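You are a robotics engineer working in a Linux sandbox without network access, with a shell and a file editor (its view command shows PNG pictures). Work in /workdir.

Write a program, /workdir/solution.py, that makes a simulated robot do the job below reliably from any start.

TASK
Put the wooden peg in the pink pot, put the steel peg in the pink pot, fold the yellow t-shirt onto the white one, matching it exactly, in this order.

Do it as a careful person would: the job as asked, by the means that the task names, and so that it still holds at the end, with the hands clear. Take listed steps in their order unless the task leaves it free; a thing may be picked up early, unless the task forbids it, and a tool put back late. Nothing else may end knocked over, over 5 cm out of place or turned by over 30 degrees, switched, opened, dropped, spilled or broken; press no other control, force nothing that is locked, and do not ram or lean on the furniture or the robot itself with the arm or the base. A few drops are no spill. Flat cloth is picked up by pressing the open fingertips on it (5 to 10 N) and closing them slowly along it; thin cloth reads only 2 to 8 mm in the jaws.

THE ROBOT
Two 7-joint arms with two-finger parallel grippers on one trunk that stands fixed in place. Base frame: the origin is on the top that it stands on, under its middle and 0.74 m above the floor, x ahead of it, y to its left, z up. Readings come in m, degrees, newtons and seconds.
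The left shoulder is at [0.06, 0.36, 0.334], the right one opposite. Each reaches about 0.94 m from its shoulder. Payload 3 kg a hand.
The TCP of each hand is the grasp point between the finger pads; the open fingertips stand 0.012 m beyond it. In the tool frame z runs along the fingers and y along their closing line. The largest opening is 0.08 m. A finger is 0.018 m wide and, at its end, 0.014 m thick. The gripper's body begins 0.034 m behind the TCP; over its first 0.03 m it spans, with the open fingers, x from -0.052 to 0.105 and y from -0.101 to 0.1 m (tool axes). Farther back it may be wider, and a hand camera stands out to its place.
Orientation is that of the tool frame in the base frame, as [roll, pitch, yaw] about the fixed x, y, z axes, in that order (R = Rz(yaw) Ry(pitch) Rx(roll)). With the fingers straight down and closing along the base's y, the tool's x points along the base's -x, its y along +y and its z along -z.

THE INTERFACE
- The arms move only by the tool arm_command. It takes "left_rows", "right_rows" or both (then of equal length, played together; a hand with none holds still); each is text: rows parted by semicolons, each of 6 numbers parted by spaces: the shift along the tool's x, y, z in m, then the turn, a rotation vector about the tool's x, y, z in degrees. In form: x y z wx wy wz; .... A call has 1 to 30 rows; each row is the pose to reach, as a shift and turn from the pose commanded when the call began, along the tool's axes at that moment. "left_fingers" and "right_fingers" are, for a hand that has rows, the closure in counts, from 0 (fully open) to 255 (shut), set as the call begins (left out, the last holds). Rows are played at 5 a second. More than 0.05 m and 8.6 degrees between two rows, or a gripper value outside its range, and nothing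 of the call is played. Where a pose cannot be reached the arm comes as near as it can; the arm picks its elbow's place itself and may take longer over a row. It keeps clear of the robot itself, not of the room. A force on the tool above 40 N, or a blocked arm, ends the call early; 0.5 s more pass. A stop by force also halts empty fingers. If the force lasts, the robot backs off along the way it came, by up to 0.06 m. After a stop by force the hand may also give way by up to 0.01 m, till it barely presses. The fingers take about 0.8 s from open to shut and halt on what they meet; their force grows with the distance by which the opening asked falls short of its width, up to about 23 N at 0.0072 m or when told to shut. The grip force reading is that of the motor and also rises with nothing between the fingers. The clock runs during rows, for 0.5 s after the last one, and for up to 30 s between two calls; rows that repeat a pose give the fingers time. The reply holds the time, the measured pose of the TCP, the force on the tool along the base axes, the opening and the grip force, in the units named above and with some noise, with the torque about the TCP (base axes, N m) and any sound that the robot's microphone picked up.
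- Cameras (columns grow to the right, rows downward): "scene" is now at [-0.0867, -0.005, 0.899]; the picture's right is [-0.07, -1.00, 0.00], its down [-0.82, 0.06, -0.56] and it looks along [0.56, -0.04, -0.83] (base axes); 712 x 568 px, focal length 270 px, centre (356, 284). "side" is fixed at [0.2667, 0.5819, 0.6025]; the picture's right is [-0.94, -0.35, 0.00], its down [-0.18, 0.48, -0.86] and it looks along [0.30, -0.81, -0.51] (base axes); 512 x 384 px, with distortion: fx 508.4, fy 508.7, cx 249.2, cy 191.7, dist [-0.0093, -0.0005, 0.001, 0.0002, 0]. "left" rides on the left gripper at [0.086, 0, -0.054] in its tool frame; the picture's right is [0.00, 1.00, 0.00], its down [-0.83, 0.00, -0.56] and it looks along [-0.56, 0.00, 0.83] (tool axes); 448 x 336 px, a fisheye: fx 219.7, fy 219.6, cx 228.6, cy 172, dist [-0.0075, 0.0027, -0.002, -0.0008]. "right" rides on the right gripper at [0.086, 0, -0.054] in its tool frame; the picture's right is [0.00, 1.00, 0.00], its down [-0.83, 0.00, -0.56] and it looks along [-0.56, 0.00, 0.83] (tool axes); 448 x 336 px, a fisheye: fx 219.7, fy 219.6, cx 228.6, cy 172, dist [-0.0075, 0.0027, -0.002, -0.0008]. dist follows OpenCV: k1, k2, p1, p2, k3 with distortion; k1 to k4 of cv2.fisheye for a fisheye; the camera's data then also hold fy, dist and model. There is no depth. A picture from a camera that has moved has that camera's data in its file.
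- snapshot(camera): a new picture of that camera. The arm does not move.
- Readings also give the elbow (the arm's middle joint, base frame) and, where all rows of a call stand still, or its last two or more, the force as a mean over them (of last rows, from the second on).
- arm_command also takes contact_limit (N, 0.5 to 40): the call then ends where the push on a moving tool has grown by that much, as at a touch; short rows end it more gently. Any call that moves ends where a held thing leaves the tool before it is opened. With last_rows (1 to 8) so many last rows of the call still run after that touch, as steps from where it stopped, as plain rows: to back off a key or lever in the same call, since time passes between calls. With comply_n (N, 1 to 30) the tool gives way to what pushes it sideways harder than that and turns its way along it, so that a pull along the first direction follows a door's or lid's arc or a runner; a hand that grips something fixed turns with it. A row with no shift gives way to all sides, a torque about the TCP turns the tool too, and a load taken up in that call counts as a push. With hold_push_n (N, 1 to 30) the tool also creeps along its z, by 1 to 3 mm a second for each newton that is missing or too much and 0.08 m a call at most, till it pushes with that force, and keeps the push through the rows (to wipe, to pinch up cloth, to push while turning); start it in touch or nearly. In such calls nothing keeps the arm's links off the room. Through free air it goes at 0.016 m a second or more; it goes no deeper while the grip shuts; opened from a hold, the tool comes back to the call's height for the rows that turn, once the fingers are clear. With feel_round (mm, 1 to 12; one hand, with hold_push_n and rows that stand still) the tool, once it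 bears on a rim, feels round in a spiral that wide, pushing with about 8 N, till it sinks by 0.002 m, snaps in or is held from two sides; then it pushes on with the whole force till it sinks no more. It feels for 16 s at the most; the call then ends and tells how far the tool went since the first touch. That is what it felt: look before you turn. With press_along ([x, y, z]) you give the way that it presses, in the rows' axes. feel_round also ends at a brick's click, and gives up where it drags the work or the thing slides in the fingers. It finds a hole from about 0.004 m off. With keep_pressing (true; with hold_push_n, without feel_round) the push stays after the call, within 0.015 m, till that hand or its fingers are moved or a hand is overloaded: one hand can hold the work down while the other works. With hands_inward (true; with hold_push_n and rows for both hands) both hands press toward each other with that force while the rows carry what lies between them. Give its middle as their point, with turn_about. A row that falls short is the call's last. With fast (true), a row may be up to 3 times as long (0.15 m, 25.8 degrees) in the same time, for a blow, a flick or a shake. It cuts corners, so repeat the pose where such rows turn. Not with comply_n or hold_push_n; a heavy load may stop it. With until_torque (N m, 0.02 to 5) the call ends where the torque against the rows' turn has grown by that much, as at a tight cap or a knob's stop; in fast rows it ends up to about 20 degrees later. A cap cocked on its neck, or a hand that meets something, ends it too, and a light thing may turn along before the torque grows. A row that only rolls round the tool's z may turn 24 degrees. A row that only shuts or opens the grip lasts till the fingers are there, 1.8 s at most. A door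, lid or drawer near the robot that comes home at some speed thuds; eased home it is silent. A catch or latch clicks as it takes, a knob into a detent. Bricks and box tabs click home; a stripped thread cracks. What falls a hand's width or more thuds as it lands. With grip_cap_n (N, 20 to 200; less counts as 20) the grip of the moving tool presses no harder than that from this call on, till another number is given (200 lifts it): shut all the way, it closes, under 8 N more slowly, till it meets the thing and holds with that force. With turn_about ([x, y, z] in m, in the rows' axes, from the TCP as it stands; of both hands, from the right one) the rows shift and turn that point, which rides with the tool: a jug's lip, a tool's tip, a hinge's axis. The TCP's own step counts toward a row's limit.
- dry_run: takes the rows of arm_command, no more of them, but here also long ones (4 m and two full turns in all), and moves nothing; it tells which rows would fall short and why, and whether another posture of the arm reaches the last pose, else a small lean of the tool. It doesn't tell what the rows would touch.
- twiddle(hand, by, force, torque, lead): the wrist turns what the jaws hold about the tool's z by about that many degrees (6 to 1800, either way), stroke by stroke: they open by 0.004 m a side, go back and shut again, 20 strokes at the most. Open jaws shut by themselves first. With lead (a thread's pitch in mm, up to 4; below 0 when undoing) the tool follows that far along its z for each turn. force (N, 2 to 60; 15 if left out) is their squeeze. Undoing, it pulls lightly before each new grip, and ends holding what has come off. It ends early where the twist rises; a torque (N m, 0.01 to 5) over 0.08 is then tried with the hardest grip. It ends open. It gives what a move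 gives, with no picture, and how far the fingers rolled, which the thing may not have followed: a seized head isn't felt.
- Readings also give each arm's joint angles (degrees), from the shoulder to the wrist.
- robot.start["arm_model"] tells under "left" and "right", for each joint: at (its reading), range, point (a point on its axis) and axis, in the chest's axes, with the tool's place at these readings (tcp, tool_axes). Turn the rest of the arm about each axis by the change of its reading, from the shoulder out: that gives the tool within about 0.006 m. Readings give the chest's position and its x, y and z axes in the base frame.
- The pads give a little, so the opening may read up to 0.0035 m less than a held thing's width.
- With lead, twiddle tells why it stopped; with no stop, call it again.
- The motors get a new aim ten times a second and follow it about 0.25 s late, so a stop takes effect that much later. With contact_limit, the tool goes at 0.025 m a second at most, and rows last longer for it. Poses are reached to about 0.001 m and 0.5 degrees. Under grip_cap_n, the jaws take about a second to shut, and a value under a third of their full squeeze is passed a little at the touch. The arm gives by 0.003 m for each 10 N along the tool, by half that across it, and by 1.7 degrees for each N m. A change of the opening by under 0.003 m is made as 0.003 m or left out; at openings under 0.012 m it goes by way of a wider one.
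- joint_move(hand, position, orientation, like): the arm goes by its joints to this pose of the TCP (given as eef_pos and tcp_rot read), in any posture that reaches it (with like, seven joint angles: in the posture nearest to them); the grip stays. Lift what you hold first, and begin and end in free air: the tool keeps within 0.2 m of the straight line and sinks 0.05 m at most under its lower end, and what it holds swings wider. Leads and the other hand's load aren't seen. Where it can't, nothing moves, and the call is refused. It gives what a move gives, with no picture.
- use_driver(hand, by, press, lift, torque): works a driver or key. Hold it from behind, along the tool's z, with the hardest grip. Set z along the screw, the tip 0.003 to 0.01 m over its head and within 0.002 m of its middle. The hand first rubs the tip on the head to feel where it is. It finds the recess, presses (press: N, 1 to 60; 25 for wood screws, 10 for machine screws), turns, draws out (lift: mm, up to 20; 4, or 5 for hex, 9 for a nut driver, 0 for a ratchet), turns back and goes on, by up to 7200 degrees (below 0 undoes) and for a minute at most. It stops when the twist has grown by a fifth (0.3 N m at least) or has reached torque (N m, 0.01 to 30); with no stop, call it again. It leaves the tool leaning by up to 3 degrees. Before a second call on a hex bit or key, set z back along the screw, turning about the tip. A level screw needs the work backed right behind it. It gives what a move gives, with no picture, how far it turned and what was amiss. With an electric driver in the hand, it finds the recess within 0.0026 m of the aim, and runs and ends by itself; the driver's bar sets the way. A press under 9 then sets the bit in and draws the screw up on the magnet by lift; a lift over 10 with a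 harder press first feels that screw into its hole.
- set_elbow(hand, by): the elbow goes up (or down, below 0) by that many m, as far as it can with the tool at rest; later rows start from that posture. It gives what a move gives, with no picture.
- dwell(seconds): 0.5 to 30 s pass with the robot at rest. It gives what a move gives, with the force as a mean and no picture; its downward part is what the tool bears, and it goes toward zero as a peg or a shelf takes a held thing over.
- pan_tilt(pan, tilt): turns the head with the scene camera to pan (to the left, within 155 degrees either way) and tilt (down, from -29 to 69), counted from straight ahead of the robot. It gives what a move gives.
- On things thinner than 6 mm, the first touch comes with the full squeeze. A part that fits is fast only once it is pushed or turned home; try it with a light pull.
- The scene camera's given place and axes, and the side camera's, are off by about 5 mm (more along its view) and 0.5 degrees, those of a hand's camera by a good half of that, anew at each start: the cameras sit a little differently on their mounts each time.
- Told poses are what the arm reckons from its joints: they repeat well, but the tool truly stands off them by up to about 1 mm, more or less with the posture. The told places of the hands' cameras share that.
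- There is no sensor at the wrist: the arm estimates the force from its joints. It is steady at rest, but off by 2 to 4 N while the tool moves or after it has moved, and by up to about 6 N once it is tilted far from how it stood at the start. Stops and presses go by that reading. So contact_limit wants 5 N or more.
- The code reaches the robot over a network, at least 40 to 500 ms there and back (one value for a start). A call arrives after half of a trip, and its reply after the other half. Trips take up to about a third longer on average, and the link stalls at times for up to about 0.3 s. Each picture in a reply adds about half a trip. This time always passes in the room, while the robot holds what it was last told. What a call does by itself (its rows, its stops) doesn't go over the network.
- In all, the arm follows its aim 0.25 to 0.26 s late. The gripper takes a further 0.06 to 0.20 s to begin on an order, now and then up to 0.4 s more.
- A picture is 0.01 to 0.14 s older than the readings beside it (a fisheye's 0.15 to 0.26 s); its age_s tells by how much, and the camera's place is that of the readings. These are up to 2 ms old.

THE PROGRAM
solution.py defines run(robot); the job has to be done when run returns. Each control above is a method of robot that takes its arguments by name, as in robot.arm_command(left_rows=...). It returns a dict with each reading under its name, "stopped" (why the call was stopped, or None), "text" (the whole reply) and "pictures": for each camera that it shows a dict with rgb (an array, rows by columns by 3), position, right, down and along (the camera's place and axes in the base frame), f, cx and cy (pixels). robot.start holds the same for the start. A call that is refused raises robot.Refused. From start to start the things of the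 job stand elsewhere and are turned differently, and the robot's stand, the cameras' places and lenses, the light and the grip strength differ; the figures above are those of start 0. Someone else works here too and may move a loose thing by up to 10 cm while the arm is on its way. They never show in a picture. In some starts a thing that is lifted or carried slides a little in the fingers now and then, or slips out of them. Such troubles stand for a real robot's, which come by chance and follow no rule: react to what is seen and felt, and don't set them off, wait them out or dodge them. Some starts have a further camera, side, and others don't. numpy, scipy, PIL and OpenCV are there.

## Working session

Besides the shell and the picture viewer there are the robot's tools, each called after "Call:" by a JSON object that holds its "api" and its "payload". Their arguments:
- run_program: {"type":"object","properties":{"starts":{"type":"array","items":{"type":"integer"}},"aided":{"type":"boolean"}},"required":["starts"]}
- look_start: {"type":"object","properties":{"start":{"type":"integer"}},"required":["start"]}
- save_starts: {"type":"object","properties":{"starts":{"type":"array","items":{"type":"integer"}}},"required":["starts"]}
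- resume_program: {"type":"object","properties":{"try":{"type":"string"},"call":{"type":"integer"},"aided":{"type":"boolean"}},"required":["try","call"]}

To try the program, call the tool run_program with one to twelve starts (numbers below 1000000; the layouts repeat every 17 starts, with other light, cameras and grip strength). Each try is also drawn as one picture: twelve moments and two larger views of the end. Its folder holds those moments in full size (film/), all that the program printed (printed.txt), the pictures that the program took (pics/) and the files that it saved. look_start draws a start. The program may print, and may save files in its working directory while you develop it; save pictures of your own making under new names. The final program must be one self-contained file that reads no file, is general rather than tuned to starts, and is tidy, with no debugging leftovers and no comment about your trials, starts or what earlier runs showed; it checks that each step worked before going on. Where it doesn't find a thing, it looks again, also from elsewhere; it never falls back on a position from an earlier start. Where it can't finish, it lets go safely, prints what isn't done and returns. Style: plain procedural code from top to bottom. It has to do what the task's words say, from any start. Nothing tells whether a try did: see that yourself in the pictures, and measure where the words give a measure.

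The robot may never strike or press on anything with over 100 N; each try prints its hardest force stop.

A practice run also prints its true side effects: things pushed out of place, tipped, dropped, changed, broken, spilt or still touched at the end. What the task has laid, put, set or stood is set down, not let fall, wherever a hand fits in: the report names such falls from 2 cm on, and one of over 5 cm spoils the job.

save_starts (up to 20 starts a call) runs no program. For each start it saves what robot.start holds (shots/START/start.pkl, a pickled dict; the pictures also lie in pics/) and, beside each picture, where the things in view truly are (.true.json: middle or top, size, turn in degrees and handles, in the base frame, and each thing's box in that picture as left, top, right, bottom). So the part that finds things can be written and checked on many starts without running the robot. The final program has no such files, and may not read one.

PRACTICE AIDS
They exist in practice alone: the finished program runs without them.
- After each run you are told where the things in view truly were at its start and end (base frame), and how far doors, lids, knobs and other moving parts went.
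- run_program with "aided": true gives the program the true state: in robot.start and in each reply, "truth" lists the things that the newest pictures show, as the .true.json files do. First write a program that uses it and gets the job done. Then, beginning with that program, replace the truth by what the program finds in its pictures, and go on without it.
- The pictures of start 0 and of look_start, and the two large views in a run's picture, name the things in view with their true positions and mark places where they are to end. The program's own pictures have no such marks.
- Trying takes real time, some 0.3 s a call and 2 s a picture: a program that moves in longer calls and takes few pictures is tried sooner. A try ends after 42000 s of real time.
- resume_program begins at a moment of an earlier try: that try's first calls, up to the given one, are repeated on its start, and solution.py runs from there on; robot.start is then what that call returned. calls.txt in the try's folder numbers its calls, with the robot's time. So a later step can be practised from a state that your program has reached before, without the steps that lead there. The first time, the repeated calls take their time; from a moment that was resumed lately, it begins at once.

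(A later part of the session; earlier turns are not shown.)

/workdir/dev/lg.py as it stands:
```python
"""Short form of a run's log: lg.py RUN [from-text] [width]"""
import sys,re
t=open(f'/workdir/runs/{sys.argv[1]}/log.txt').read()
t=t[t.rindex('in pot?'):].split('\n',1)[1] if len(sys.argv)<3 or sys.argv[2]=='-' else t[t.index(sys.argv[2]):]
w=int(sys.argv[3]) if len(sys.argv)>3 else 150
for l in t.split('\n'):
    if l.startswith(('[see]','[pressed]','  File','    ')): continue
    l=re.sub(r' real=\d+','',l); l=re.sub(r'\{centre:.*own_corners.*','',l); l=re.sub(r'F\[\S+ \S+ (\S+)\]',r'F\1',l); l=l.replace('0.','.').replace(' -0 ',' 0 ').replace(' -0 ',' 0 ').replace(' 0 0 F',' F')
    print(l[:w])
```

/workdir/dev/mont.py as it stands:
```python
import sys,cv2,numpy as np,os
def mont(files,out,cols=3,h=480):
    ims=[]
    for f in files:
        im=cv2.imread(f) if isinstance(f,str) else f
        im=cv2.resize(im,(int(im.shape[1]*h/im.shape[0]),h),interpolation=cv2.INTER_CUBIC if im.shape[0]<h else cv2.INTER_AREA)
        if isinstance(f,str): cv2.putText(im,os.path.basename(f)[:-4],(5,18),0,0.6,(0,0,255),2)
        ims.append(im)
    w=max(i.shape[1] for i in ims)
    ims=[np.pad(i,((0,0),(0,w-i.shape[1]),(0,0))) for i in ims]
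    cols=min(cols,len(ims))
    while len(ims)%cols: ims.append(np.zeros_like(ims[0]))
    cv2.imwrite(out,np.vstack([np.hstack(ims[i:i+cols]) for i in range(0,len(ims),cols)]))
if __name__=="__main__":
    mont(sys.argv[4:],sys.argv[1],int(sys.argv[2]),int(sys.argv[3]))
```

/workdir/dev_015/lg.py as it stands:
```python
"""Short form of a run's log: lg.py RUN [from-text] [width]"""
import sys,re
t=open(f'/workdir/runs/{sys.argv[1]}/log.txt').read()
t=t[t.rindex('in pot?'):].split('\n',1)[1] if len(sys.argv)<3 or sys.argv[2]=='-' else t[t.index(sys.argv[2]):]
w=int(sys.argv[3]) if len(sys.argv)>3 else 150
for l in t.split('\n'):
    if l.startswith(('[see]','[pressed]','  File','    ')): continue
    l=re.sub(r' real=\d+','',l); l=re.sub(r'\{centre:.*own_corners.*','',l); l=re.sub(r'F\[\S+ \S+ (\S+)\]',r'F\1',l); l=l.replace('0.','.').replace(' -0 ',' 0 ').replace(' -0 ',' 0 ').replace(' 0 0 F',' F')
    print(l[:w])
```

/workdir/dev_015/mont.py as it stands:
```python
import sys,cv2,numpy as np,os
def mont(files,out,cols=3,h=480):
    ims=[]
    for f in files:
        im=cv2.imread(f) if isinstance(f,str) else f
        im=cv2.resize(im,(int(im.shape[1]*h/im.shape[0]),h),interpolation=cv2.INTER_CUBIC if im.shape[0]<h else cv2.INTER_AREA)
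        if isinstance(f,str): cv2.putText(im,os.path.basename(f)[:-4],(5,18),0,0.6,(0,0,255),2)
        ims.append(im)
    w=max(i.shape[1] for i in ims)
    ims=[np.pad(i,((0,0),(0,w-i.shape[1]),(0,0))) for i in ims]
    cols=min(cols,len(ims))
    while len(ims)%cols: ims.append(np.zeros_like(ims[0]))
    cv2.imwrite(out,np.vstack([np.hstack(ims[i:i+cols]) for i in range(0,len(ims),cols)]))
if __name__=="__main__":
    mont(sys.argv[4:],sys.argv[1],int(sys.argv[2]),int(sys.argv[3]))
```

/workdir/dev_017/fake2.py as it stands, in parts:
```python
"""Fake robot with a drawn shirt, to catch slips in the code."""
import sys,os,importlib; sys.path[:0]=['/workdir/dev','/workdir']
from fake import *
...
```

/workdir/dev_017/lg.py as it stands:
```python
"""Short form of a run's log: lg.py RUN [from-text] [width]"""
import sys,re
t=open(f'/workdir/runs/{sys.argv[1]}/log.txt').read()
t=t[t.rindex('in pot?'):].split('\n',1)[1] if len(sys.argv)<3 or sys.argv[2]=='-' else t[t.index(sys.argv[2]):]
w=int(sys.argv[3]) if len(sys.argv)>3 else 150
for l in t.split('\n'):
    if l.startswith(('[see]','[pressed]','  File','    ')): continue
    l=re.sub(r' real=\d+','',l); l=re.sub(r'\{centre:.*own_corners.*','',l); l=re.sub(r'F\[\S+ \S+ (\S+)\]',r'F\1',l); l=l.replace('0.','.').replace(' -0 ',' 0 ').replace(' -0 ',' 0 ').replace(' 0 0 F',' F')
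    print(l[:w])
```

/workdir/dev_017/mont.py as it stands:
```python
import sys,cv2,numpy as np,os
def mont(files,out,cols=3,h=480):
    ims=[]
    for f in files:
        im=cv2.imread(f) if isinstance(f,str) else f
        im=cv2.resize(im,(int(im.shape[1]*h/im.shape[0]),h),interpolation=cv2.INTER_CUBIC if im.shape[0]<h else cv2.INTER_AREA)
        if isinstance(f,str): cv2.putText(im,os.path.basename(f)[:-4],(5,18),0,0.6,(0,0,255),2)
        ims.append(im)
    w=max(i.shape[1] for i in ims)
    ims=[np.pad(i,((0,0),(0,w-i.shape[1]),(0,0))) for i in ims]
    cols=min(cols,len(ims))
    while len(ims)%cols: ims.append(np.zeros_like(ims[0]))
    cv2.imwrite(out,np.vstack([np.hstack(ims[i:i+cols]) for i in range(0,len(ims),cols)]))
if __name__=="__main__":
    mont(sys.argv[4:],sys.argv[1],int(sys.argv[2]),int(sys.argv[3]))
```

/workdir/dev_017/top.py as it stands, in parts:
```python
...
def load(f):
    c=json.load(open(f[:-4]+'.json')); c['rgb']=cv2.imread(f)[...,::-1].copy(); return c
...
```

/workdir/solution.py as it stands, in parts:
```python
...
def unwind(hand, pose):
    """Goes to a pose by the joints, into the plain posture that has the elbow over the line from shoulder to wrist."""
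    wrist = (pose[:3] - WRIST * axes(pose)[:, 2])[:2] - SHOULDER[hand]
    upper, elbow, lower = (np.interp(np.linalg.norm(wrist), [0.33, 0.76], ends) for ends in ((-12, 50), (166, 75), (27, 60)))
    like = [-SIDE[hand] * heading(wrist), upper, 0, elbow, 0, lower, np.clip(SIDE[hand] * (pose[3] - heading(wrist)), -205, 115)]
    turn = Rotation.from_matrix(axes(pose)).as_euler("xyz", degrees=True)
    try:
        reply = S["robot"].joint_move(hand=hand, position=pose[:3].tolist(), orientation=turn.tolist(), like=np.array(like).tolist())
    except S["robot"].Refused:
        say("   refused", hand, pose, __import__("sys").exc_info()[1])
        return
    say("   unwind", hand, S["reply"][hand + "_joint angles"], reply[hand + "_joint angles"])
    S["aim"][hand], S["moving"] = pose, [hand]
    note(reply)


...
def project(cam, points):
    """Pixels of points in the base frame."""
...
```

```bash
cd /workdir && for k in 151 153 154 149 156 144; do echo "=== $k"; python3 dev/lg.py 018_start$k - 150 | grep -v -E '^\[(carried|shaken)\]|place \[|unwind' ; done | cut -c1-150
```

```text
=== 151
#12see: area .0287 print .0000 
   hem score .695 length .153 [.397 .127] -158 [415 255 68] None
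[shut] t=103.0 | l .373 .201 .015 -105 F5.7 w.0044 | r .321 .011 .017 75 F11.1 w.0048
#13see: area .0756 print .0000 
   hem score .959 length .235 [.314 .163] -40 [77 253 75] spread
[shut] t=129.9 | l .445 .257 .014 -139 F8.8 w.0020 | r .239 .078 .016 41 F1.1 w.0024
#14   print pixels 148
   resync left [.014 .014 -.106 -.100 -4 .757] None [left hand out of reach, approached as far as the arm can: row 5 (row 5: the arm would meet the ro
   resync right [.007 .007 -.105 .000 -.026 -1.070] None [left hand out of reach, approached as far as the arm can: row 5 (row 5: the arm would meet t
#15see: area .1378 print .0000 
   hem score 1.001 length .430 [.210 -.019] 44 [.000 .000 1.280] flat
   side 1 [.019 .158] [.365 .184]
[shut] t=166.7 | l .358 .354 .015 -136 F4.8 w.0016 | r .127 .097 .016 44 F8.1 w.0024
#16see: area .1109 print .0000 
   side 1 [.013 .093] [.365 .103]
   side -1 [.011 .151] [.365 .174]
[shut] t=187.2 | l .583 .120 .015 -136 F7.3 w.0024 | r .312 -.108 .015 44 F6.9 w.0032
#17see: area .0797 print .0000 
   side -1 [.009 .084] [.365 .093]
[shut] t=209.2 | l .172 .044 .016 -46 F9.9 w.0036 | r .263 -.054 .016 134 F11.3 w.0032
   resync left [-.222 -.209 .084 -.078 -8 1.800] None [left hand out of reach, approached as far as the arm can: row 4 (row 4: the arm would meet the 
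   resync right [-.217 -.204 .094 -.178 9 -1.900] None [left hand out of reach, approached as far as the arm can: row 4 (row 4: the arm would meet the
#18see: area .0708 print .0000 
   packet [.367 .136] 43 [.391 .182] fill .993 False
[shut] t=239.7 | l .189 .060 .020 -46 F1.9 w.0028 | r .277 -.042 .018 134 F8.2 w.0036
   resync left [-.014 -.014 -.109 -.078 -.100 .100] stopped in row 5 (left hand): the arm was blocked (arm near the other arm); the commanded pose is 
   resync right [-.015 -.013 -.109 -.078 -.000 .100] stopped in row 5 (left hand): the arm was blocked (arm near the other arm); the commanded pose is
#19see: area .0384 print .0000 
   packet [.424 .189] 43 [.209 .185] fill .993 True
#20   pile {middle:[.632 .343] angle:-44} {centre:[.636 .349 .031] yaw:46 tilt:0} {centre:[.634 .346 .010] yaw:44 tilt:0}
   stack [.0039 [.570 .278] -44]
[shut] t=268.7 | l .319 .183 .021 -47 F1.1 w.0064 | r .416 .090 .022 133 0 -1 F12.5 w.0072
[pushed] t=288.3 | l .644 .356 .017 46 -15 0 F.6 w.0800 | r .478 -.323 .300 133 F-.1 w.0448
#21   pile {middle:[.574 .279] angle:-41} {centre:[.575 .282 .031] yaw:48 tilt:0} {centre:[.572 .279 .010] yaw:47 tilt:0}
#22see: area .0395 print .0000 
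   packet [.379 .102] 42 [.215 .185] fill .994 True
[shut] t=306.4 | l .271 .094 .020 -48 F11.1 w.0072 | r .367 .001 .022 132 F12.7 w.0040
#23see: area .0424 print .0017 
   packet [.564 .278] 140 [.216 .201] fill .974 True
   misfit [-.012 .0030 .0030 .018]
[shut] t=342.1 | l .691 .260 .062 -130 F7.8 w.0060 | r .596 .164 .063 50 F5.4 w.0060
#24see: area .0404 print .0015 
   packet [.568 .279] 143 [.207 .199] fill .983 True
   misfit [-.015 .0020 -.0020 .017]
[shut] t=38.9 | l .692 .271 .061 -127 F6.5 w.0080 | r .601 .171 .063 53 F7.3 w.0068
#25see: area .0406 print .0015 
   packet [.569 .284] 139 [.208 .197] fill .987 True
   misfit [-.016 .007 .0010 .007]
#26[pushed] t=412.8 | l .558 .266 .018 -134 -32 0 F.8 w.0800 | r .478 -.323 .301 49 F1.3 w.0800
#27see: area .0405 print .0015 
   packet [.622 .343] 137 [.209 .197] fill .987 True
   back {middle:[.627 .339] angle:-43} {middle:[.632 .343] angle:-44} {centre:[.644 .333 .031] yaw:44 tilt:0} {centre:[.644 .331 .010] yaw:43 tilt:0}
[end] t=419.1 | l .478 .324 .299 -90 F1.0 w.0800 | r .479 -.323 .301 49 F.0 w.0800

=== 153
#12see: area .0278 print .0000 
   hem score .681 length .150 [.496 .023] 66 [423 254 69] None
[shut] t=75.2 | l .469 .156 .016 -60 F8.4 w.0046 | r .566 -.013 .015 120 0 -1 F7.3 w.0043
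#13see: area .0816 print .0000 
   hem score .980 length .263 [.416 .067] -6 [31 256 74] spread
[shut] t=96.0 | l .429 .183 .014 -88 F6.5 w.0024 | r .436 -.078 .015 92 F7.5 w.0022
#14   print pixels 0
#15see: area .1016 print .0000 
   hem score .982 length .341 [.422 -.010] 83 [13 175 47] aside
[shut] t=13.3 | l .297 .008 .015 -2 F7.9 w.0027 | r .576 .001 .015 178 F8.5 w.0025
#16see: area .1381 print .0000 
   hem score .992 length .430 [.251 -.046] 24 [1.160 1.760 .280] flat
   side 1 [.017 .155] [.365 .180]
[shut] t=157.2 | l .519 .251 .014 -156 F8.5 w.0022 | r .210 .087 .016 25 F1.1 w.0019
#17see: area .1087 print .0000 
   side 1 [.010 .092] [.365 .087]
   side -1 [.007 .151] [.365 .178]
   resync left [.0010 -.0030 .0040 -.253 -.000 -.100] stopped in row 4 (right hand): the force on the tool passed its limit at 54 N (the readings are 
   resync right [.0010 .0010 .0030 .047 .300 .500] stopped in row 4 (right hand): the force on the tool passed its limit at 54 N (the readings are fro
[shut] t=176.1 | l .650 -.045 .014 -156 F-.1 w.0021 | r .312 -.164 .014 24 0 1 F4.2 w.0029
#18see: area .0763 print .0000 
   side -1 [.008 .089] [.365 .090]
[shut] t=193.5 | l .235 .019 .017 -66 1 0 F1.3 w.0018 | r .291 -.106 .016 114 F11.4 w.0025
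#19see: area .0374 print .0000 
   packet [.523 .075] 24 [.214 .177] fill .990 True
#20   pile {middle:[.569 .453] angle:.000} {centre:[.566 .453 .031] yaw:89 tilt:0} {centre:[.558 .450 .010] yaw:90 tilt:0}
   stack [.007 [.561 .223] -2.000]
[shut] t=223.1 | l .420 .101 .020 -66 F9.7 w.0058 | r .481 -.018 .021 114 F1.9 w.0065
[pushed] t=241.7 | l .565 .331 .017 88 -15 0 F-3.3 w.0796 | r .478 -.324 .300 104 F1.6 w.0451
#21   pile {middle:[.566 .230] angle:.000} {centre:[.563 .231 .031] yaw:89 tilt:0} {centre:[.555 .229 .010] yaw:89 tilt:0}
#22see: area .0383 print .0000 
   packet [.457 -.035] 12 [.218 .177] fill .992 True
[shut] t=261.1 | l .361 .011 .020 -78 F8.8 w.0067 | r .392 -.117 .021 102 F1.0 w.0056
#23see: area .0394 print .0023 
   packet [.573 .230] 180 [.229 .173] fill .993 True
   misfit [.008 -.006 -.0020 -.006]
#24[pushed] t=293.0 | l .569 .346 .018 -90 -32 0 F-2.7 w.0800 | r .478 -.324 .300 90 F.9 w.0796
#25see: area .0400 print .0023 
   packet [.577 .453] 178 [.232 .175] fill .986 True
   back {middle:[.570 .453] angle:-2.000} {middle:[.569 .453] angle:.000} {centre:[.569 .455 .031] yaw:87 tilt:0} {centre:[.561 .454 .010] yaw:87 tilt
[end] t=30.8 | l .479 .324 .299 -90 F-1.2 w.0800 | r .478 -.323 .300 90 F1.0 w.0796

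=== 154
#12see: area .0277 print .0000 
   hem score .682 length .150 [.496 .119] 68 [422 254 67] None
[shut] t=78.0 | l .465 .253 .016 -60 F1.5 w.0048 | r .564 .086 .016 120 F7.4 w.0035
#13see: area .0822 print .0000 
   hem score .977 length .258 [.412 .173] -1.671 [26 256 82] spread
[shut] t=10.3 | l .430 .303 .015 -91 F8.4 w.0020 | r .425 .032 .015 89 F5.6 w.0022
#14   print pixels 0
#15see: area .0936 print .0000 
   hem score .985 length .337 [.426 .0030] 84 [40 187 63] aside
[shut] t=138.4 | l .300 .011 .015 2 F1.7 w.0024 | r .581 .026 .016 183 F8.9 w.0020
#16see: area .1372 print .0000 
   hem score .996 length .424 [.244 -.076] 39 [.120 2.960 11] flat
   side 1 [.011 .153] [.359 .174]
   resync left [.0020 -.0010 .0040 -.027 -.200 .400] stopped in row 4 (left hand): the force on the tool passed its limit at 58 N (the readings are fr
   resync right [.0010 .0010 .0040 .073 .200 -.000] stopped in row 4 (left hand): the force on the tool passed its limit at 58 N (the readings are fro
[shut] t=171.3 | l .424 .272 .015 -141 F3.1 w.0024 | r .167 .038 .015 39 F2.8 w.0022
#17see: area .1083 print .0000 
   side 1 [.006 .088] [.359 .091]
   side -1 [.010 .153] [.359 .181]
[shut] t=187.1 | l .625 .026 .015 -140 0 -1 F3.2 w.0033 | r .339 -.173 .014 40 F5.6 w.0024
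   resync left [.000 -.0010 .0040 .273 -.100 -.400] None [left joints allow a turn about the tool's z of: [10.0, -24.0]]
#18see: area .0760 print .0000 
   side -1 [.011 .093] [.359 .090]
[shut] t=207.3 | l .210 -.024 .017 -51 F8.5 w.0022 | r .303 -.123 .017 130 F1.8 w.0022
#19see: area .0379 print .0000 
   packet [.467 .105] 38 [.213 .180] fill .988 True
#20   pile {middle:[.542 .557] angle:-3.000} {centre:[.540 .560 .031] yaw:86 tilt:0} {centre:[.542 .561 .010] yaw:83 tilt:0}
   stack [.008 [.518 .278] -5]
[shut] t=235.1 | l .361 .107 .021 -52 F11.0 w.0064 | r .448 .005 .020 128 F9.1 w.0062
[pushed] t=257.6 | l .527 .385 .018 85 -15 0 F1.0 w.0801 | r .479 -.324 .300 123 F-1.3 w.0451
#21   pile {middle:[.525 .283] angle:-3.000} {centre:[.524 .285 .031] yaw:87 tilt:0} {centre:[.525 .284 .010] yaw:86 tilt:0}
#22see: area .0382 print .0000 
   packet [.418 -.0010] 34 [.216 .179] fill .990 True
[shut] t=275.6 | l .311 .007 .021 -56 F9.8 w.0064 | r .389 -.104 .020 124 F9.5 w.0066
#23see: area .0395 print .0021 
   packet [.525 .280] 179 [.225 .178] fill .982 True
   misfit [-.000 -.007 .0030 .0010]
#24[pushed] t=312.1 | l .537 .450 .017 -93 -32 0 F1.6 w.0799 | r .478 -.324 .300 87 F-1.2 w.0801
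#25see: area .0396 print .0020 
   packet [.547 .553] 176 [.226 .179] fill .982 True
   back {middle:[.547 .557] angle:-6} {middle:[.542 .557] angle:-3.000} {centre:[.548 .558 .031] yaw:85 tilt:0} {centre:[.549 .559 .010] yaw:84 tilt:0
[end] t=318.0 | l .478 .323 .300 -90 F.2 w.0799 | r .478 -.323 .300 87 F-1.4 w.0801

=== 149
#12see: area .0284 print .0000 
   hem score .690 length .152 [.497 .119] 67 [417 253 70] None
[shut] t=87.2 | l .468 .255 .017 -59 0 1 F1.0 w.0059 | r .568 .086 .015 120 F7.1 w.0046
#13see: area .0849 print .0000 
   hem score .987 length .267 [.418 .204] -7 [14 256 75] spread
[shut] t=108.9 | l .442 .333 .015 -93 F9.5 w.0027 | r .426 .057 .015 87 F6.6 w.0024
#14   print pixels 0
#15see: area .1136 print .0000 
   hem score .993 length .346 [.441 -.021] 94 [18 159 56] aside
[shut] t=142.9 | l .304 -.008 .015 0 F1.3 w.0032 | r .577 -.005 .014 180 F6.9 w.0024
#16see: area .1372 print .0000 
   hem score .992 length .424 [.261 -.058] 28 [2.000 2.640 .240] flat
   side 1 [.012 .155] [.359 .183]
[shut] t=169.8 | l .501 .257 .015 -152 F8.3 w.0019 | r .208 .070 .014 28 F9.4 w.0024
#17see: area .1101 print .0000 
   side 1 [.0014 .091] [.359 .094]
   side -1 [.0010 .153] [.359 .182]
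[shut] t=185.1 | l .656 -.036 .015 -152 F6.3 w.0030 | r .326 -.177 .015 28 F7.6 w.0027
#18see: area .0777 print .0000 
   side -1 [-.0014 .089] [.359 .098]
[shut] t=20.6 | l .232 -.000 .017 -62 F1.8 w.0024 | r .296 -.119 .017 118 F8.9 w.0024
#19see: area .0388 print .0000 
   packet [.522 .076] 24 [.215 .184] fill .981 True
#20   pile {middle:[.557 .563] angle:4} {centre:[.551 .566 .031] yaw:95 tilt:0} {centre:[.550 .560 .010] yaw:92 tilt:0}
   stack [.009 [.557 .223] .000]
[shut] t=23.4 | l .421 .104 .020 -66 F8.0 w.0065 | r .476 -.017 .020 114 F7.7 w.0065
[pushed] t=25.8 | l .557 .330 .017 90 -15 0 F.1 w.0799 | r .478 -.323 .300 104 F.4 w.0454
#21   not found from [0 0] 0 0
#22   pile {middle:[.560 .228] angle:1.000} None None
#23see: area .0395 print .0000 
   packet [.450 -.033] 13 [.218 .185] fill .981 True
[shut] t=272.2 | l .354 .013 .021 -77 F11.2 w.0067 | r .386 -.116 .020 103 F11.5 w.0073
#24see: area .0400 print .0019 
   packet [.567 .227] 181 [.222 .182] fill .989 True
   misfit [.0040 -.000 -.007 .0010]
#25[pushed] t=304.6 | l .564 .456 .017 -86 -32 0 F2.3 w.0797 | r .478 -.323 .300 91 F.4 w.0799
#26see: area .0402 print .0019 
   packet [.567 .562] 181 [.223 .183] fill .987 True
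   back {middle:[.560 .564] angle:1.000} {middle:[.557 .563] angle:4} {centre:[.556 .566 .031] yaw:92 tilt:0} {centre:[.554 .561 .010] yaw:91 tilt:0}
[end] t=311.9 | l .478 .323 .300 -90 F.3 w.0797 | r .478 -.323 .300 91 F-.4 w.0799

=== 156
#12see: area .0282 print .0000 
   hem score .688 length .151 [.543 .221] -113 [420 252 69] None
[shut] t=72.0 | l .474 .255 .015 -59 F6.6 w.0043 | r .574 .088 .017 121 F6.6 w.0050
#13see: area .0770 print .0000 
   hem score .961 length .241 [.427 .157] -1.055 [54 255 77] spread
[shut] t=93.5 | l .463 .310 .014 -97 F8.4 w.0025 | r .430 .041 .015 83 F5.7 w.0040
#14   print pixels 176
#15see: area .1384 print .0000 
   hem score .995 length .424 [.251 -.068] 24 [.000 .000 .600] flat
   side 1 [.017 .159] [.359 .184]
[shut] t=124.9 | l .511 .230 .014 -156 F7.4 w.0019 | r .209 .070 .015 24 F9.6 w.0022
#16see: area .1086 print .0000 
   side 1 [.008 .091] [.359 .094]
   side -1 [.018 .155] [.359 .178]
[shut] t=143.0 | l .645 -.067 .014 -156 F5.8 w.0019 | r .324 -.186 .016 24 F.7 w.0025
#17see: area .0780 print .0000 
   side -1 [.013 .092] [.359 .094]
[shut] t=161.2 | l .237 -.003 .016 -66 F7.2 w.0031 | r .294 -.123 .016 114 F8.5 w.0031
#18see: area .0377 print .0000 
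   packet [.535 .057] 22 [.206 .184] fill .990 True
#19   pile {middle:[.543 .535] angle:-3.000} {centre:[.540 .539 .031] yaw:87 tilt:0} {centre:[.541 .539 .010] yaw:84 tilt:0}
   stack [.008 [.521 .276] -5]
[shut] t=196.2 | l .436 .088 .020 -68 F7.8 w.0062 | r .493 -.033 .022 112 F9.6 w.0062
[pushed] t=215.7 | l .530 .384 .018 85 -15 0 F-.6 w.0800 | r .479 -.323 .300 107 F-1.2 w.0450
#20   not found from [0 0] 0 0
#21   pile {middle:[.524 .280] angle:-2.000} None None
#22see: area .0378 print .0000 
   packet [.443 .009] 16 [.210 .181] fill .993 True
[shut] t=238.6 | l .348 .051 .020 -74 F1.3 w.0059 | r .387 -.078 .020 107 F11.9 w.0053
#23see: area .0398 print .0018 
   packet [.523 .282] 178 [.219 .185] fill .985 True
   misfit [-.005 .0020 -.0010 .0020]
[shut] t=27.8 | l .627 .346 .061 -92 F7.2 w.0062 | r .625 .211 .062 88 F6.7 w.0059
#24see: area .0388 print .0019 
   packet [.524 .281] 180 [.214 .184] fill .987 True
   misfit [-.007 -.000 -.0040 .0010]
#25[pushed] t=302.3 | l .538 .428 .017 -93 -32 0 F-2.3 w.0794 | r .478 -.323 .300 88 F-1.0 w.0800
#26see: area .0390 print .0019 
   packet [.543 .535] 176 [.214 .185] fill .985 True
   back {middle:[.543 .534] angle:-6} {middle:[.543 .535] angle:-3.000} {centre:[.550 .538 .031] yaw:84 tilt:0} {centre:[.551 .539 .010] yaw:84 tilt:0
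[end] t=307.8 | l .478 .323 .300 -90 F-.3 w.0794 | r .479 -.323 .300 88 F-.4 w.0800

=== 144
#12see: area .0287 print .0000 
   hem score .693 length .152 [.547 .215] -113 [414 253 68] None
[shut] t=85.0 | l .480 .249 .016 -60 F1.6 w.0044 | r .579 .079 .015 120 0 -1 F7.0 w.0042
#13see: area .0857 print .0000 
   hem score .979 length .257 [.388 .209] -4 [52 254 70] spread
[shut] t=113.8 | l .458 .366 .015 -108 F11.4 w.0027 | r .365 .095 .015 72 F9.5 w.0025
#14   print pixels 163
#15see: area .1411 print .0000 
   hem score .994 length .431 [.273 -.058] 18 [.000 .000 2.480] flat
   side 1 [.022 .161] [.366 .197]
[shut] t=144.1 | l .567 .227 .015 -162 F8.7 w.0025 | r .251 .087 .015 18 F7.2 w.0023
#16see: area .1059 print .0000 
   side 1 [.013 .083] [.366 .088]
   side -1 [.011 .157] [.366 .175]
[shut] t=17.5 | l .328 -.188 .016 18 F7.0 w.0019 | r .671 -.095 .015 198 F5.9 w.0019
   resync left [-.148 -.017 -.226 86 17 -.100] None [left hand out of reach, approached as far as the arm can: row 4 (row 4: the arm would meet the ot
   resync right [.133 .251 -.122 -.041 -.000 .100] None [left hand out of reach, approached as far as the arm can: row 4 (row 4: the arm would meet th
#17see: area .0762 print .0000 
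   side -1 [.011 .098] [.366 .096]
[shut] t=193.5 | l .271 .000 .017 -72 F4.6 w.0042 | r .311 -.128 .016 108 F13.0 w.0036
#18see: area .0372 print .0000 
   packet [.571 .030] 19 [.211 .179] fill .990 True
#19   pile {middle:[.560 .520] angle:4} {centre:[.552 .528 .031] yaw:96 tilt:0} {centre:[.552 .521 .010] yaw:93 tilt:0}
   stack [.008 [.560 .220] .000]
[shut] t=22.6 | l .478 .068 .021 -71 F8.4 w.0065 | r .516 -.060 .021 109 F9.2 w.0055
[pushed] t=242.8 | l .561 .327 .018 90 -15 0 F.8 w.0800 | r .479 -.324 .300 99 F-.2 w.0451
#20   not found from [0 0] 0 0
#21   pile {middle:[.565 .225] angle:2.000} None None
#22see: area .0379 print .0000 
   packet [.477 -.032] 9 [.214 .178] fill .993 True
[shut] t=266.3 | l .387 .021 .020 -81 F11.4 w.0061 | r .410 -.111 .020 99 0 -1 F11.5 w.0050
#23see: area .0388 print .0022 
   packet [.571 .229] 182 [.217 .183] fill .979 True
   misfit [.0010 .0030 -.008 -.0040]
#24[pushed] t=303.6 | l .568 .413 .018 -86 -32 0 F-.2 w.0800 | r .479 -.323 .300 92 F-.4 w.0800
#25see: area .0391 print .0022 
   packet [.567 .524] 181 [.219 .183] fill .981 True
   back {middle:[.561 .520] angle:1.000} {middle:[.560 .520] angle:4} {centre:[.551 .522 .031] yaw:91 tilt:0} {centre:[.550 .517 .010] yaw:91 tilt:0}
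[end] t=313.9 | l .478 .324 .300 -90 F.2 w.0800 | r .479 -.323 .300 92 F-.2 w.0800
```

```bash
cd /workdir && cat > dev/fin.py <<'EOF'
"""Top views of the cloth looks of runs, one run a row: fin.py OUT COLS RUN..."""
import sys,glob,pickle,os,re; sys.path[:0]=['/workdir','/workdir/dev']
os.chdir('/workdir')
from solution import *
from mont import mont
ims=[]; N=int(sys.argv[2])
for r in sys.argv[3:]:
    ns=[int(n) for n in re.findall(r'#(\d+)see: area',open(f'runs/{r}/log.txt').read())][-N:]
    ims+=[np.zeros((330,330,3),np.uint8)]*(N-len(ns))
    for n in ns:
        c=pickle.load(open(glob.glob(f'runs/{r}/shot{n:03d}_*.pkl')[0],'rb'))['cam']
        p=np.array(c['position']); w=0.3 if p[2]>0.45 else 0.17; z=0.05 if p[1]>0.2 and p[2]<0.45 else 0.005
        g=np.linspace(w,-w,330); P3=np.dstack([*np.meshgrid(p[0]+g,p[1]+g,indexing='ij'),np.full((330,330),z)])
        u,v=cv2.split(project(c,P3).astype(np.float32)); im=cv2.remap(c['rgb'],u,v,cv2.INTER_CUBIC)[...,::-1].copy()
        cv2.putText(im,'%s #%d'%(r.split('start')[1],n),(4,16),0,0.55,(0,0,255),2); ims.append(im)
mont(ims,sys.argv[1],N,min(330,1980//N))
EOF
python3 dev/fin.py v/m.png 8 runs_dummy 2>/dev/null; python3 dev/fin.py v/m.png 8 018_start{151,153,154,149,156,144}
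```

```text
(no output)
```

View /workdir/v/m.png

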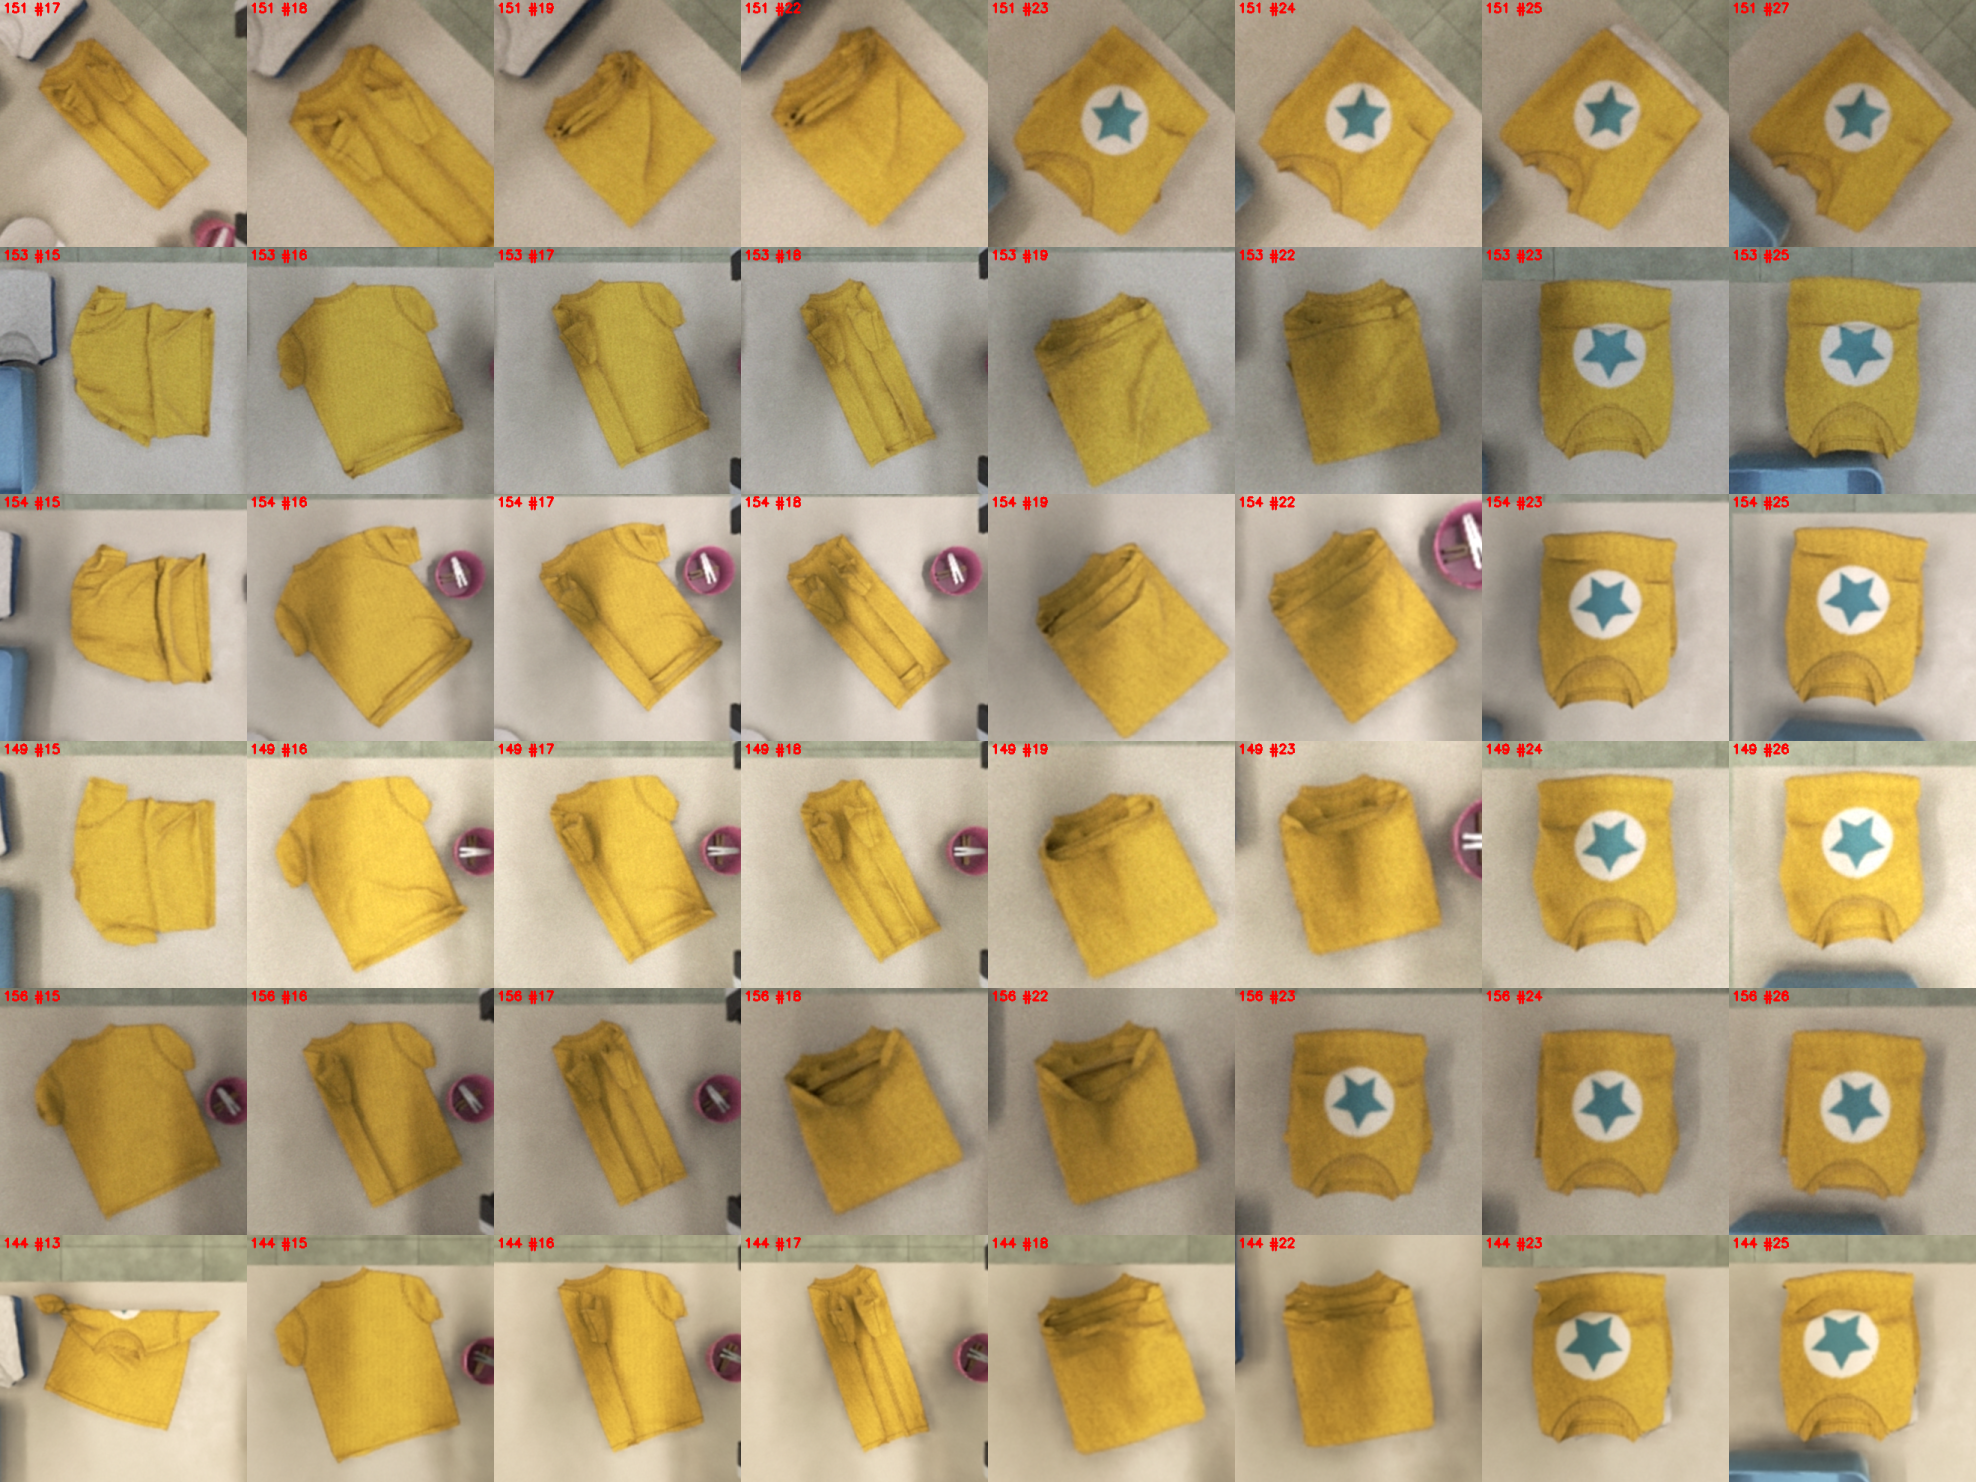

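View /workdir/runs/018_start144/film.png

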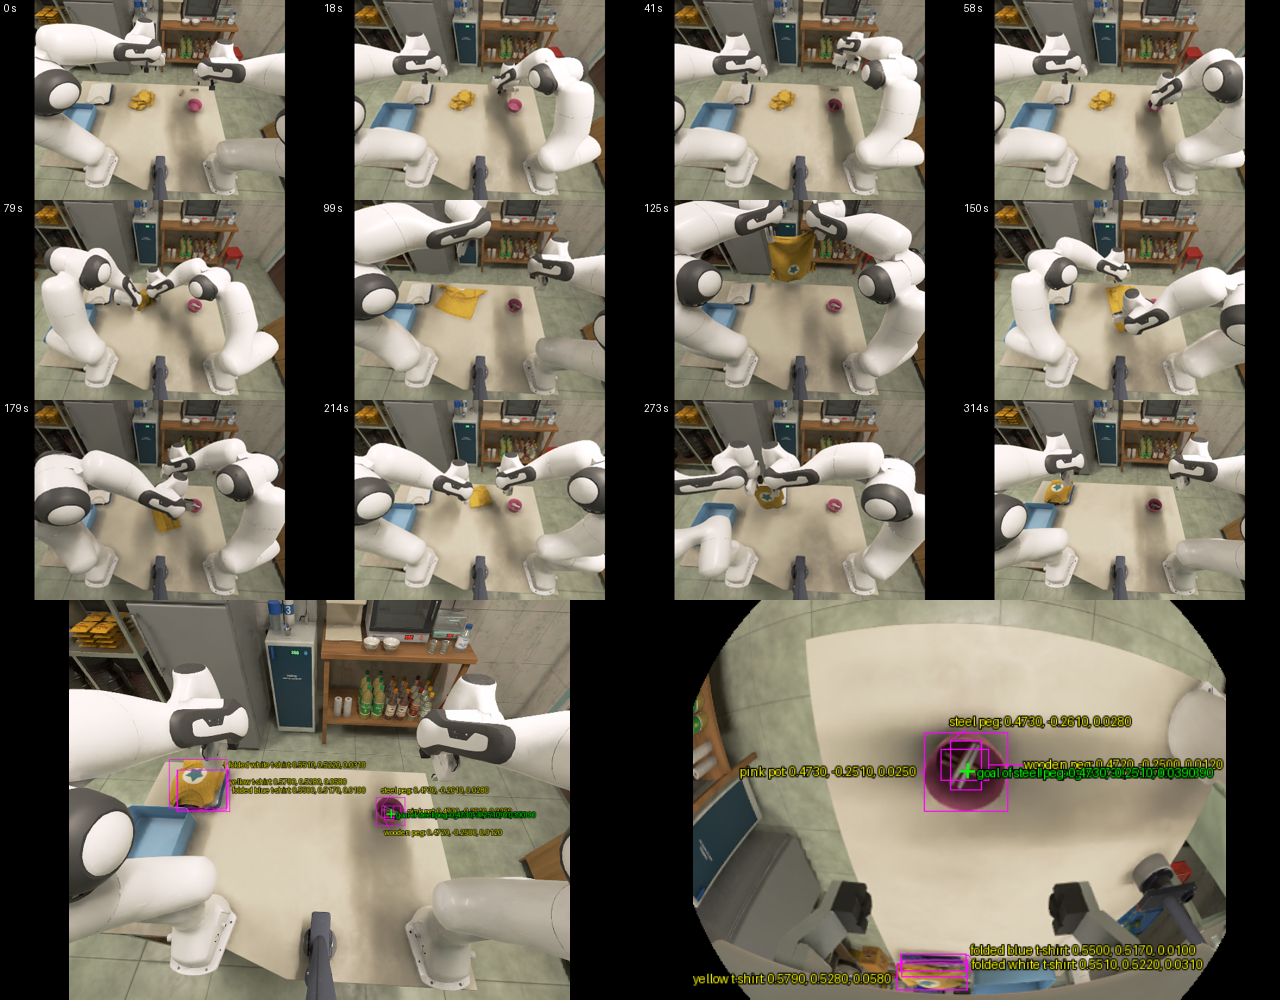

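```bash
cd /workdir && ls runs/018_start144 runs/018_start144/film | head -80; ls runs/018_start*/shot*side*; grep -n "resync" runs/018_start151/log.txt runs/018_start144/log.txt | cut -c1-330
```

```text
runs/018_start144:
calls.txt
film
film.png
joints.txt
log.txt
pics
printed.txt
shot001_left.pkl
shot002_right.pkl
shot003_right.pkl
shot004_right.pkl
shot005_right.pkl
shot006_right.pkl
shot007_right.pkl
shot008_right.pkl
shot009_right.pkl
shot010_right.pkl
shot011_right.pkl
shot012_left.pkl
shot013_left.pkl
shot014_scene.pkl
shot015_left.pkl
shot016_left.pkl
shot017_left.pkl
shot018_left.pkl
shot019_left.pkl
shot020_left.pkl
shot021_left.pkl
shot022_left.pkl
shot023_left.pkl
shot024_side.pkl
shot025_left.pkl
solution.py

runs/018_start144/film:
00_0s.png
01_18s.png
02_41s.png
03_58s.png
04_79s.png
05_99s.png
06_125s.png
07_150s.png
08_179s.png
09_214s.png
10_273s.png
11_314s.png
runs/018_start144/shot024_side.pkl
runs/018_start149/shot025_side.pkl
runs/018_start151/shot026_side.pkl
runs/018_start153/shot024_side.pkl
runs/018_start154/shot024_side.pkl
runs/018_start156/shot025_side.pkl
runs/018_start151/log.txt:11:   resync left [0.000 -0.000 0.018 0.000 0.200 0.100] stopped in row 2 (left hand): the force on the tool changed by as much as was asked; the commanded pose now lies on the row's line, as far along as the tool got [left joints allow a turn about the tool's z of: [100.0, -40.0]]
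runs/018_start151/log.txt:35:   resync left [0.014 0.014 -0.106 -0.100 -4 0.757] None [left hand out of reach, approached as far as the arm can: row 5 (row 5: the arm would meet the robot's body; short by 0.007 m and 0.0 degrees)]
runs/018_start151/log.txt:36:   resync right [0.007 0.007 -0.105 0.000 -0.026 -1.070] None [left hand out of reach, approached as far as the arm can: row 5 (row 5: the arm would meet the robot's body; short by 0.007 m and 0.0 degrees)]
runs/018_start151/log.txt:61:   resync left [-0.222 -0.209 0.084 -0.078 -8 1.800] None [left hand out of reach, approached as far as the arm can: row 4 (row 4: the arm would meet the other arm; short by 0.014 m and 1.0 degrees)]
runs/018_start151/log.txt:62:   resync right [-0.217 -0.204 0.094 -0.178 9 -1.900] None [left hand out of reach, approached as far as the arm can: row 4 (row 4: the arm would meet the other arm; short by 0.014 m and 1.0 degrees)]
runs/018_start151/log.txt:71:   resync left [-0.014 -0.014 -0.109 -0.078 -0.100 0.100] stopped in row 5 (left hand): the arm was blocked (arm near the other arm); the commanded pose is now the measured one [left joints allow a turn about the tool's z of: [220.0, 0.0]]
runs/018_start151/log.txt:72:   resync right [-0.015 -0.013 -0.109 -0.078 -0.000 0.100] stopped in row 5 (left hand): the arm was blocked (arm near the other arm); the commanded pose is now the measured one [left joints allow a turn about the tool's z of: [220.0, 0.0]]
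runs/018_start144/log.txt:47:   resync left [-0.148 -0.017 -0.226 86 17 -0.100] None [left hand out of reach, approached as far as the arm can: row 4 (row 4: the arm would meet the other arm; short by 0.021 m and 7.0 degrees)]
runs/018_start144/log.txt:48:   resync right [0.133 0.251 -0.122 -0.041 -0.000 0.100] None [left hand out of reach, approached as far as the arm can: row 4 (row 4: the arm would meet the other arm; short by 0.021 m and 7.0 degrees)]
```

```bash
cd /workdir && cat > dev/side.py <<'EOF'
"""Side camera crops of the stack: side.py OUT COLS RUN..."""
import sys,glob,pickle,os,re; sys.path[:0]=['/workdir','/workdir/dev']
os.chdir('/workdir')
import cv2,numpy as np
from solution import project
from mont import mont
ims=[]
for r in sys.argv[3:]:
    fs=sorted(glob.glob(f'runs/{r}/shot*side.pkl'))
    if not fs: continue
    c=pickle.load(open(fs[-1],'rb'))['cam']
    x,y=map(float,re.findall(r'packet \[(\S+) (\S+)\].*\n   misfit',open(f'runs/{r}/log.txt').read())[-1])
    u,v=project(c,[x,y,0.045]); im=cv2.getRectSubPix(c['rgb'],(240,240),(float(u),float(v)))[...,::-1]
    im=cv2.resize(im,(600,600),interpolation=cv2.INTER_CUBIC); cv2.putText(im,r.split('start')[1],(4,20),0,0.7,(0,0,255),2); ims.append(im)
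mont(ims,sys.argv[1],int(sys.argv[2]),500)
EOF
python3 dev/side.py v/m.png 3 018_start{151,153,154,149,156,144}; awk '$1>205 && $1<252' runs/018_start151/joints.txt | cut -c1-150;  echo; awk '$1>155 && $1<185' runs/018_start144/joints.txt | cut -c1-150
```

```text
207.6 | l 0.161 0.035 0.017 -46 0 0 q 74 18 -2 163 -3 -1 29 | r 0.252 -0.065 0.016 134 -0 -0 q 53 19 0 161 -16 0 -65
209.2 | l 0.172 0.044 0.016 -46 0 -0 q 70 18 -1 164 -4 -2 27 | r 0.263 -0.054 0.016 134 -0 -0 q 51 20 2 158 -16 2 -66
212.2 | l 0.214 0.086 0.116 -46 -8 2 q 65 -8 -4 166 -1 30 15 | r 0.314 -0.008 0.126 134 9 -2 q -7 7 58 152 6 21 -88
213.7 | l 0.214 0.085 0.070 -46 -8 2 q 65 3 -4 165 0 20 14 | r 0.314 -0.008 0.070 134 8 -2 q 9 18 38 151 -15 12 -74
216.8 | l 0.214 0.085 0.180 -46 -8 2 q 63 -21 -3 165 -1 44 15 | r 0.314 -0.008 0.071 134 8 -2 q 9 18 38 151 -15 12 -74
220.5 | l 0.213 0.085 0.180 -46 -8 2 q 63 -21 -3 165 -1 45 15 | r 0.315 -0.008 0.180 134 -0 -0 q -50 18 102 148 -28 39 -59
223.9 | l 0.214 0.085 0.180 -46 -8 2 q 63 -21 -3 165 -1 45 15 | r 0.480 -0.322 0.301 134 0 0 q -103 49 116 141 -45 72 -93
229.2 | l 0.214 0.085 0.180 -46 -8 2 q 63 -21 -3 165 -1 45 15 | r 0.479 -0.323 0.300 134 -0 0 q 6 -20 -1 145 -1 55 -128
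231.8 | l 0.441 0.141 0.339 -90 -21 -0 q 56 -12 -18 129 -20 77 -44 | r 0.479 -0.323 0.300 134 0 -0 q 6 -20 -1 145 -0 55 -129
235.4 | l 0.131 0.105 0.184 -46 -20 11 q 71 -22 4 163 1 61 26 | r 0.312 -0.109 0.184 134 -0 0 q 26 -19 22 163 12 35 -98
238.0 | l 0.178 0.050 0.019 -46 0 1 q 72 17 -3 164 -6 -1 28 | r 0.266 -0.053 0.017 134 0 -1 q 41 20 7 156 -38 4 -49
239.7 | l 0.189 0.060 0.020 -46 0 0 q 67 17 -2 165 -7 -2 26 | r 0.277 -0.042 0.018 134 0 -0 q 38 22 10 154 -35 6 -52
243.8 | l 0.431 0.288 0.033 -46 -0 0 q 17 17 -4 158 10 6 -42 | r 0.524 0.191 0.033 134 -0 -0 q 29 58 27 80 -31 49 -68
246.0 | l 0.430 0.288 0.033 -46 -0 0 q 17 17 -4 158 10 6 -42 | r 0.524 0.190 0.033 134 -0 0 q 29 58 27 80 -31 49 -68
247.4 | l 0.430 0.288 0.133 -46 -0 0 q 21 -5 -11 160 -2 24 -34 | r 0.524 0.190 0.133 134 -0 0 q 27 48 30 83 -27 56 -70
251.3 | l 0.430 0.289 0.133 -46 -0 -0 q 21 -5 -11 160 -2 24 -34 | r 0.478 -0.324 0.300 134 -0 -0 q -20 -22 24 145 11 56 -137

160.2 | l 0.346 -0.190 0.202 9 -2 -0 q 57 21 6 110 -0 50 71 | r 0.662 -0.131 0.192 183 -0 0 q 141 -64 -100 100 -66 76 -127
161.4 | l 0.332 -0.201 0.182 18 -0 -0 q 60 23 4 110 -2 47 84 | r 0.674 -0.108 0.182 198 0 -0 q 146 -67 -102 95 -67 77 -142
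166.4 | l 0.332 -0.201 0.182 18 -0 -0 q 60 23 4 110 -2 47 84 | r 0.675 -0.108 0.182 198 -0 -0 q 20 30 3 100 -2 51 -175
168.8 | l 0.332 -0.201 0.016 18 -0 0 q 61 42 3 108 -4 30 85 | r 0.675 -0.107 0.015 198 -0 -0 q 18 47 4 98 -4 35 -173
170.5 | l 0.328 -0.188 0.016 18 0 -0 q 61 40 3 112 -4 28 85 | r 0.671 -0.095 0.015 198 -0 0 q 21 48 3 97 -4 35 -172
173.2 | l 0.295 -0.088 0.024 18 0 0 q 60 29 2 134 -4 18 84 | r 0.631 0.026 0.024 198 -0 0 q 31 50 4 91 -5 39 -161
176.3 | l 0.288 -0.068 0.134 18 0 0 q 58 10 4 140 -2 30 82 | r 0.624 0.044 0.134 198 -0 0 q 32 39 4 92 -4 49 -160
178.7 | l 0.324 -0.071 0.193 -4 -4 -0 q 52 6 6 134 4 43 50 | r 0.611 -0.072 0.178 198 -0 0 q 23 23 5 111 -3 46 -169
181.1 | l 0.324 -0.071 0.193 -4 -4 -0 q 52 6 6 134 4 43 50 | r 0.478 -0.322 0.300 198 -0 0 q 10 -20 -4 145 -2 55 -191
184.4 | l 0.473 -0.054 0.419 -90 -21 0 q 65 16 -18 84 -9 96 -43 | r 0.478 -0.322 0.300 198 0 0 q 10 -20 -4 145 -2 55 -191
```

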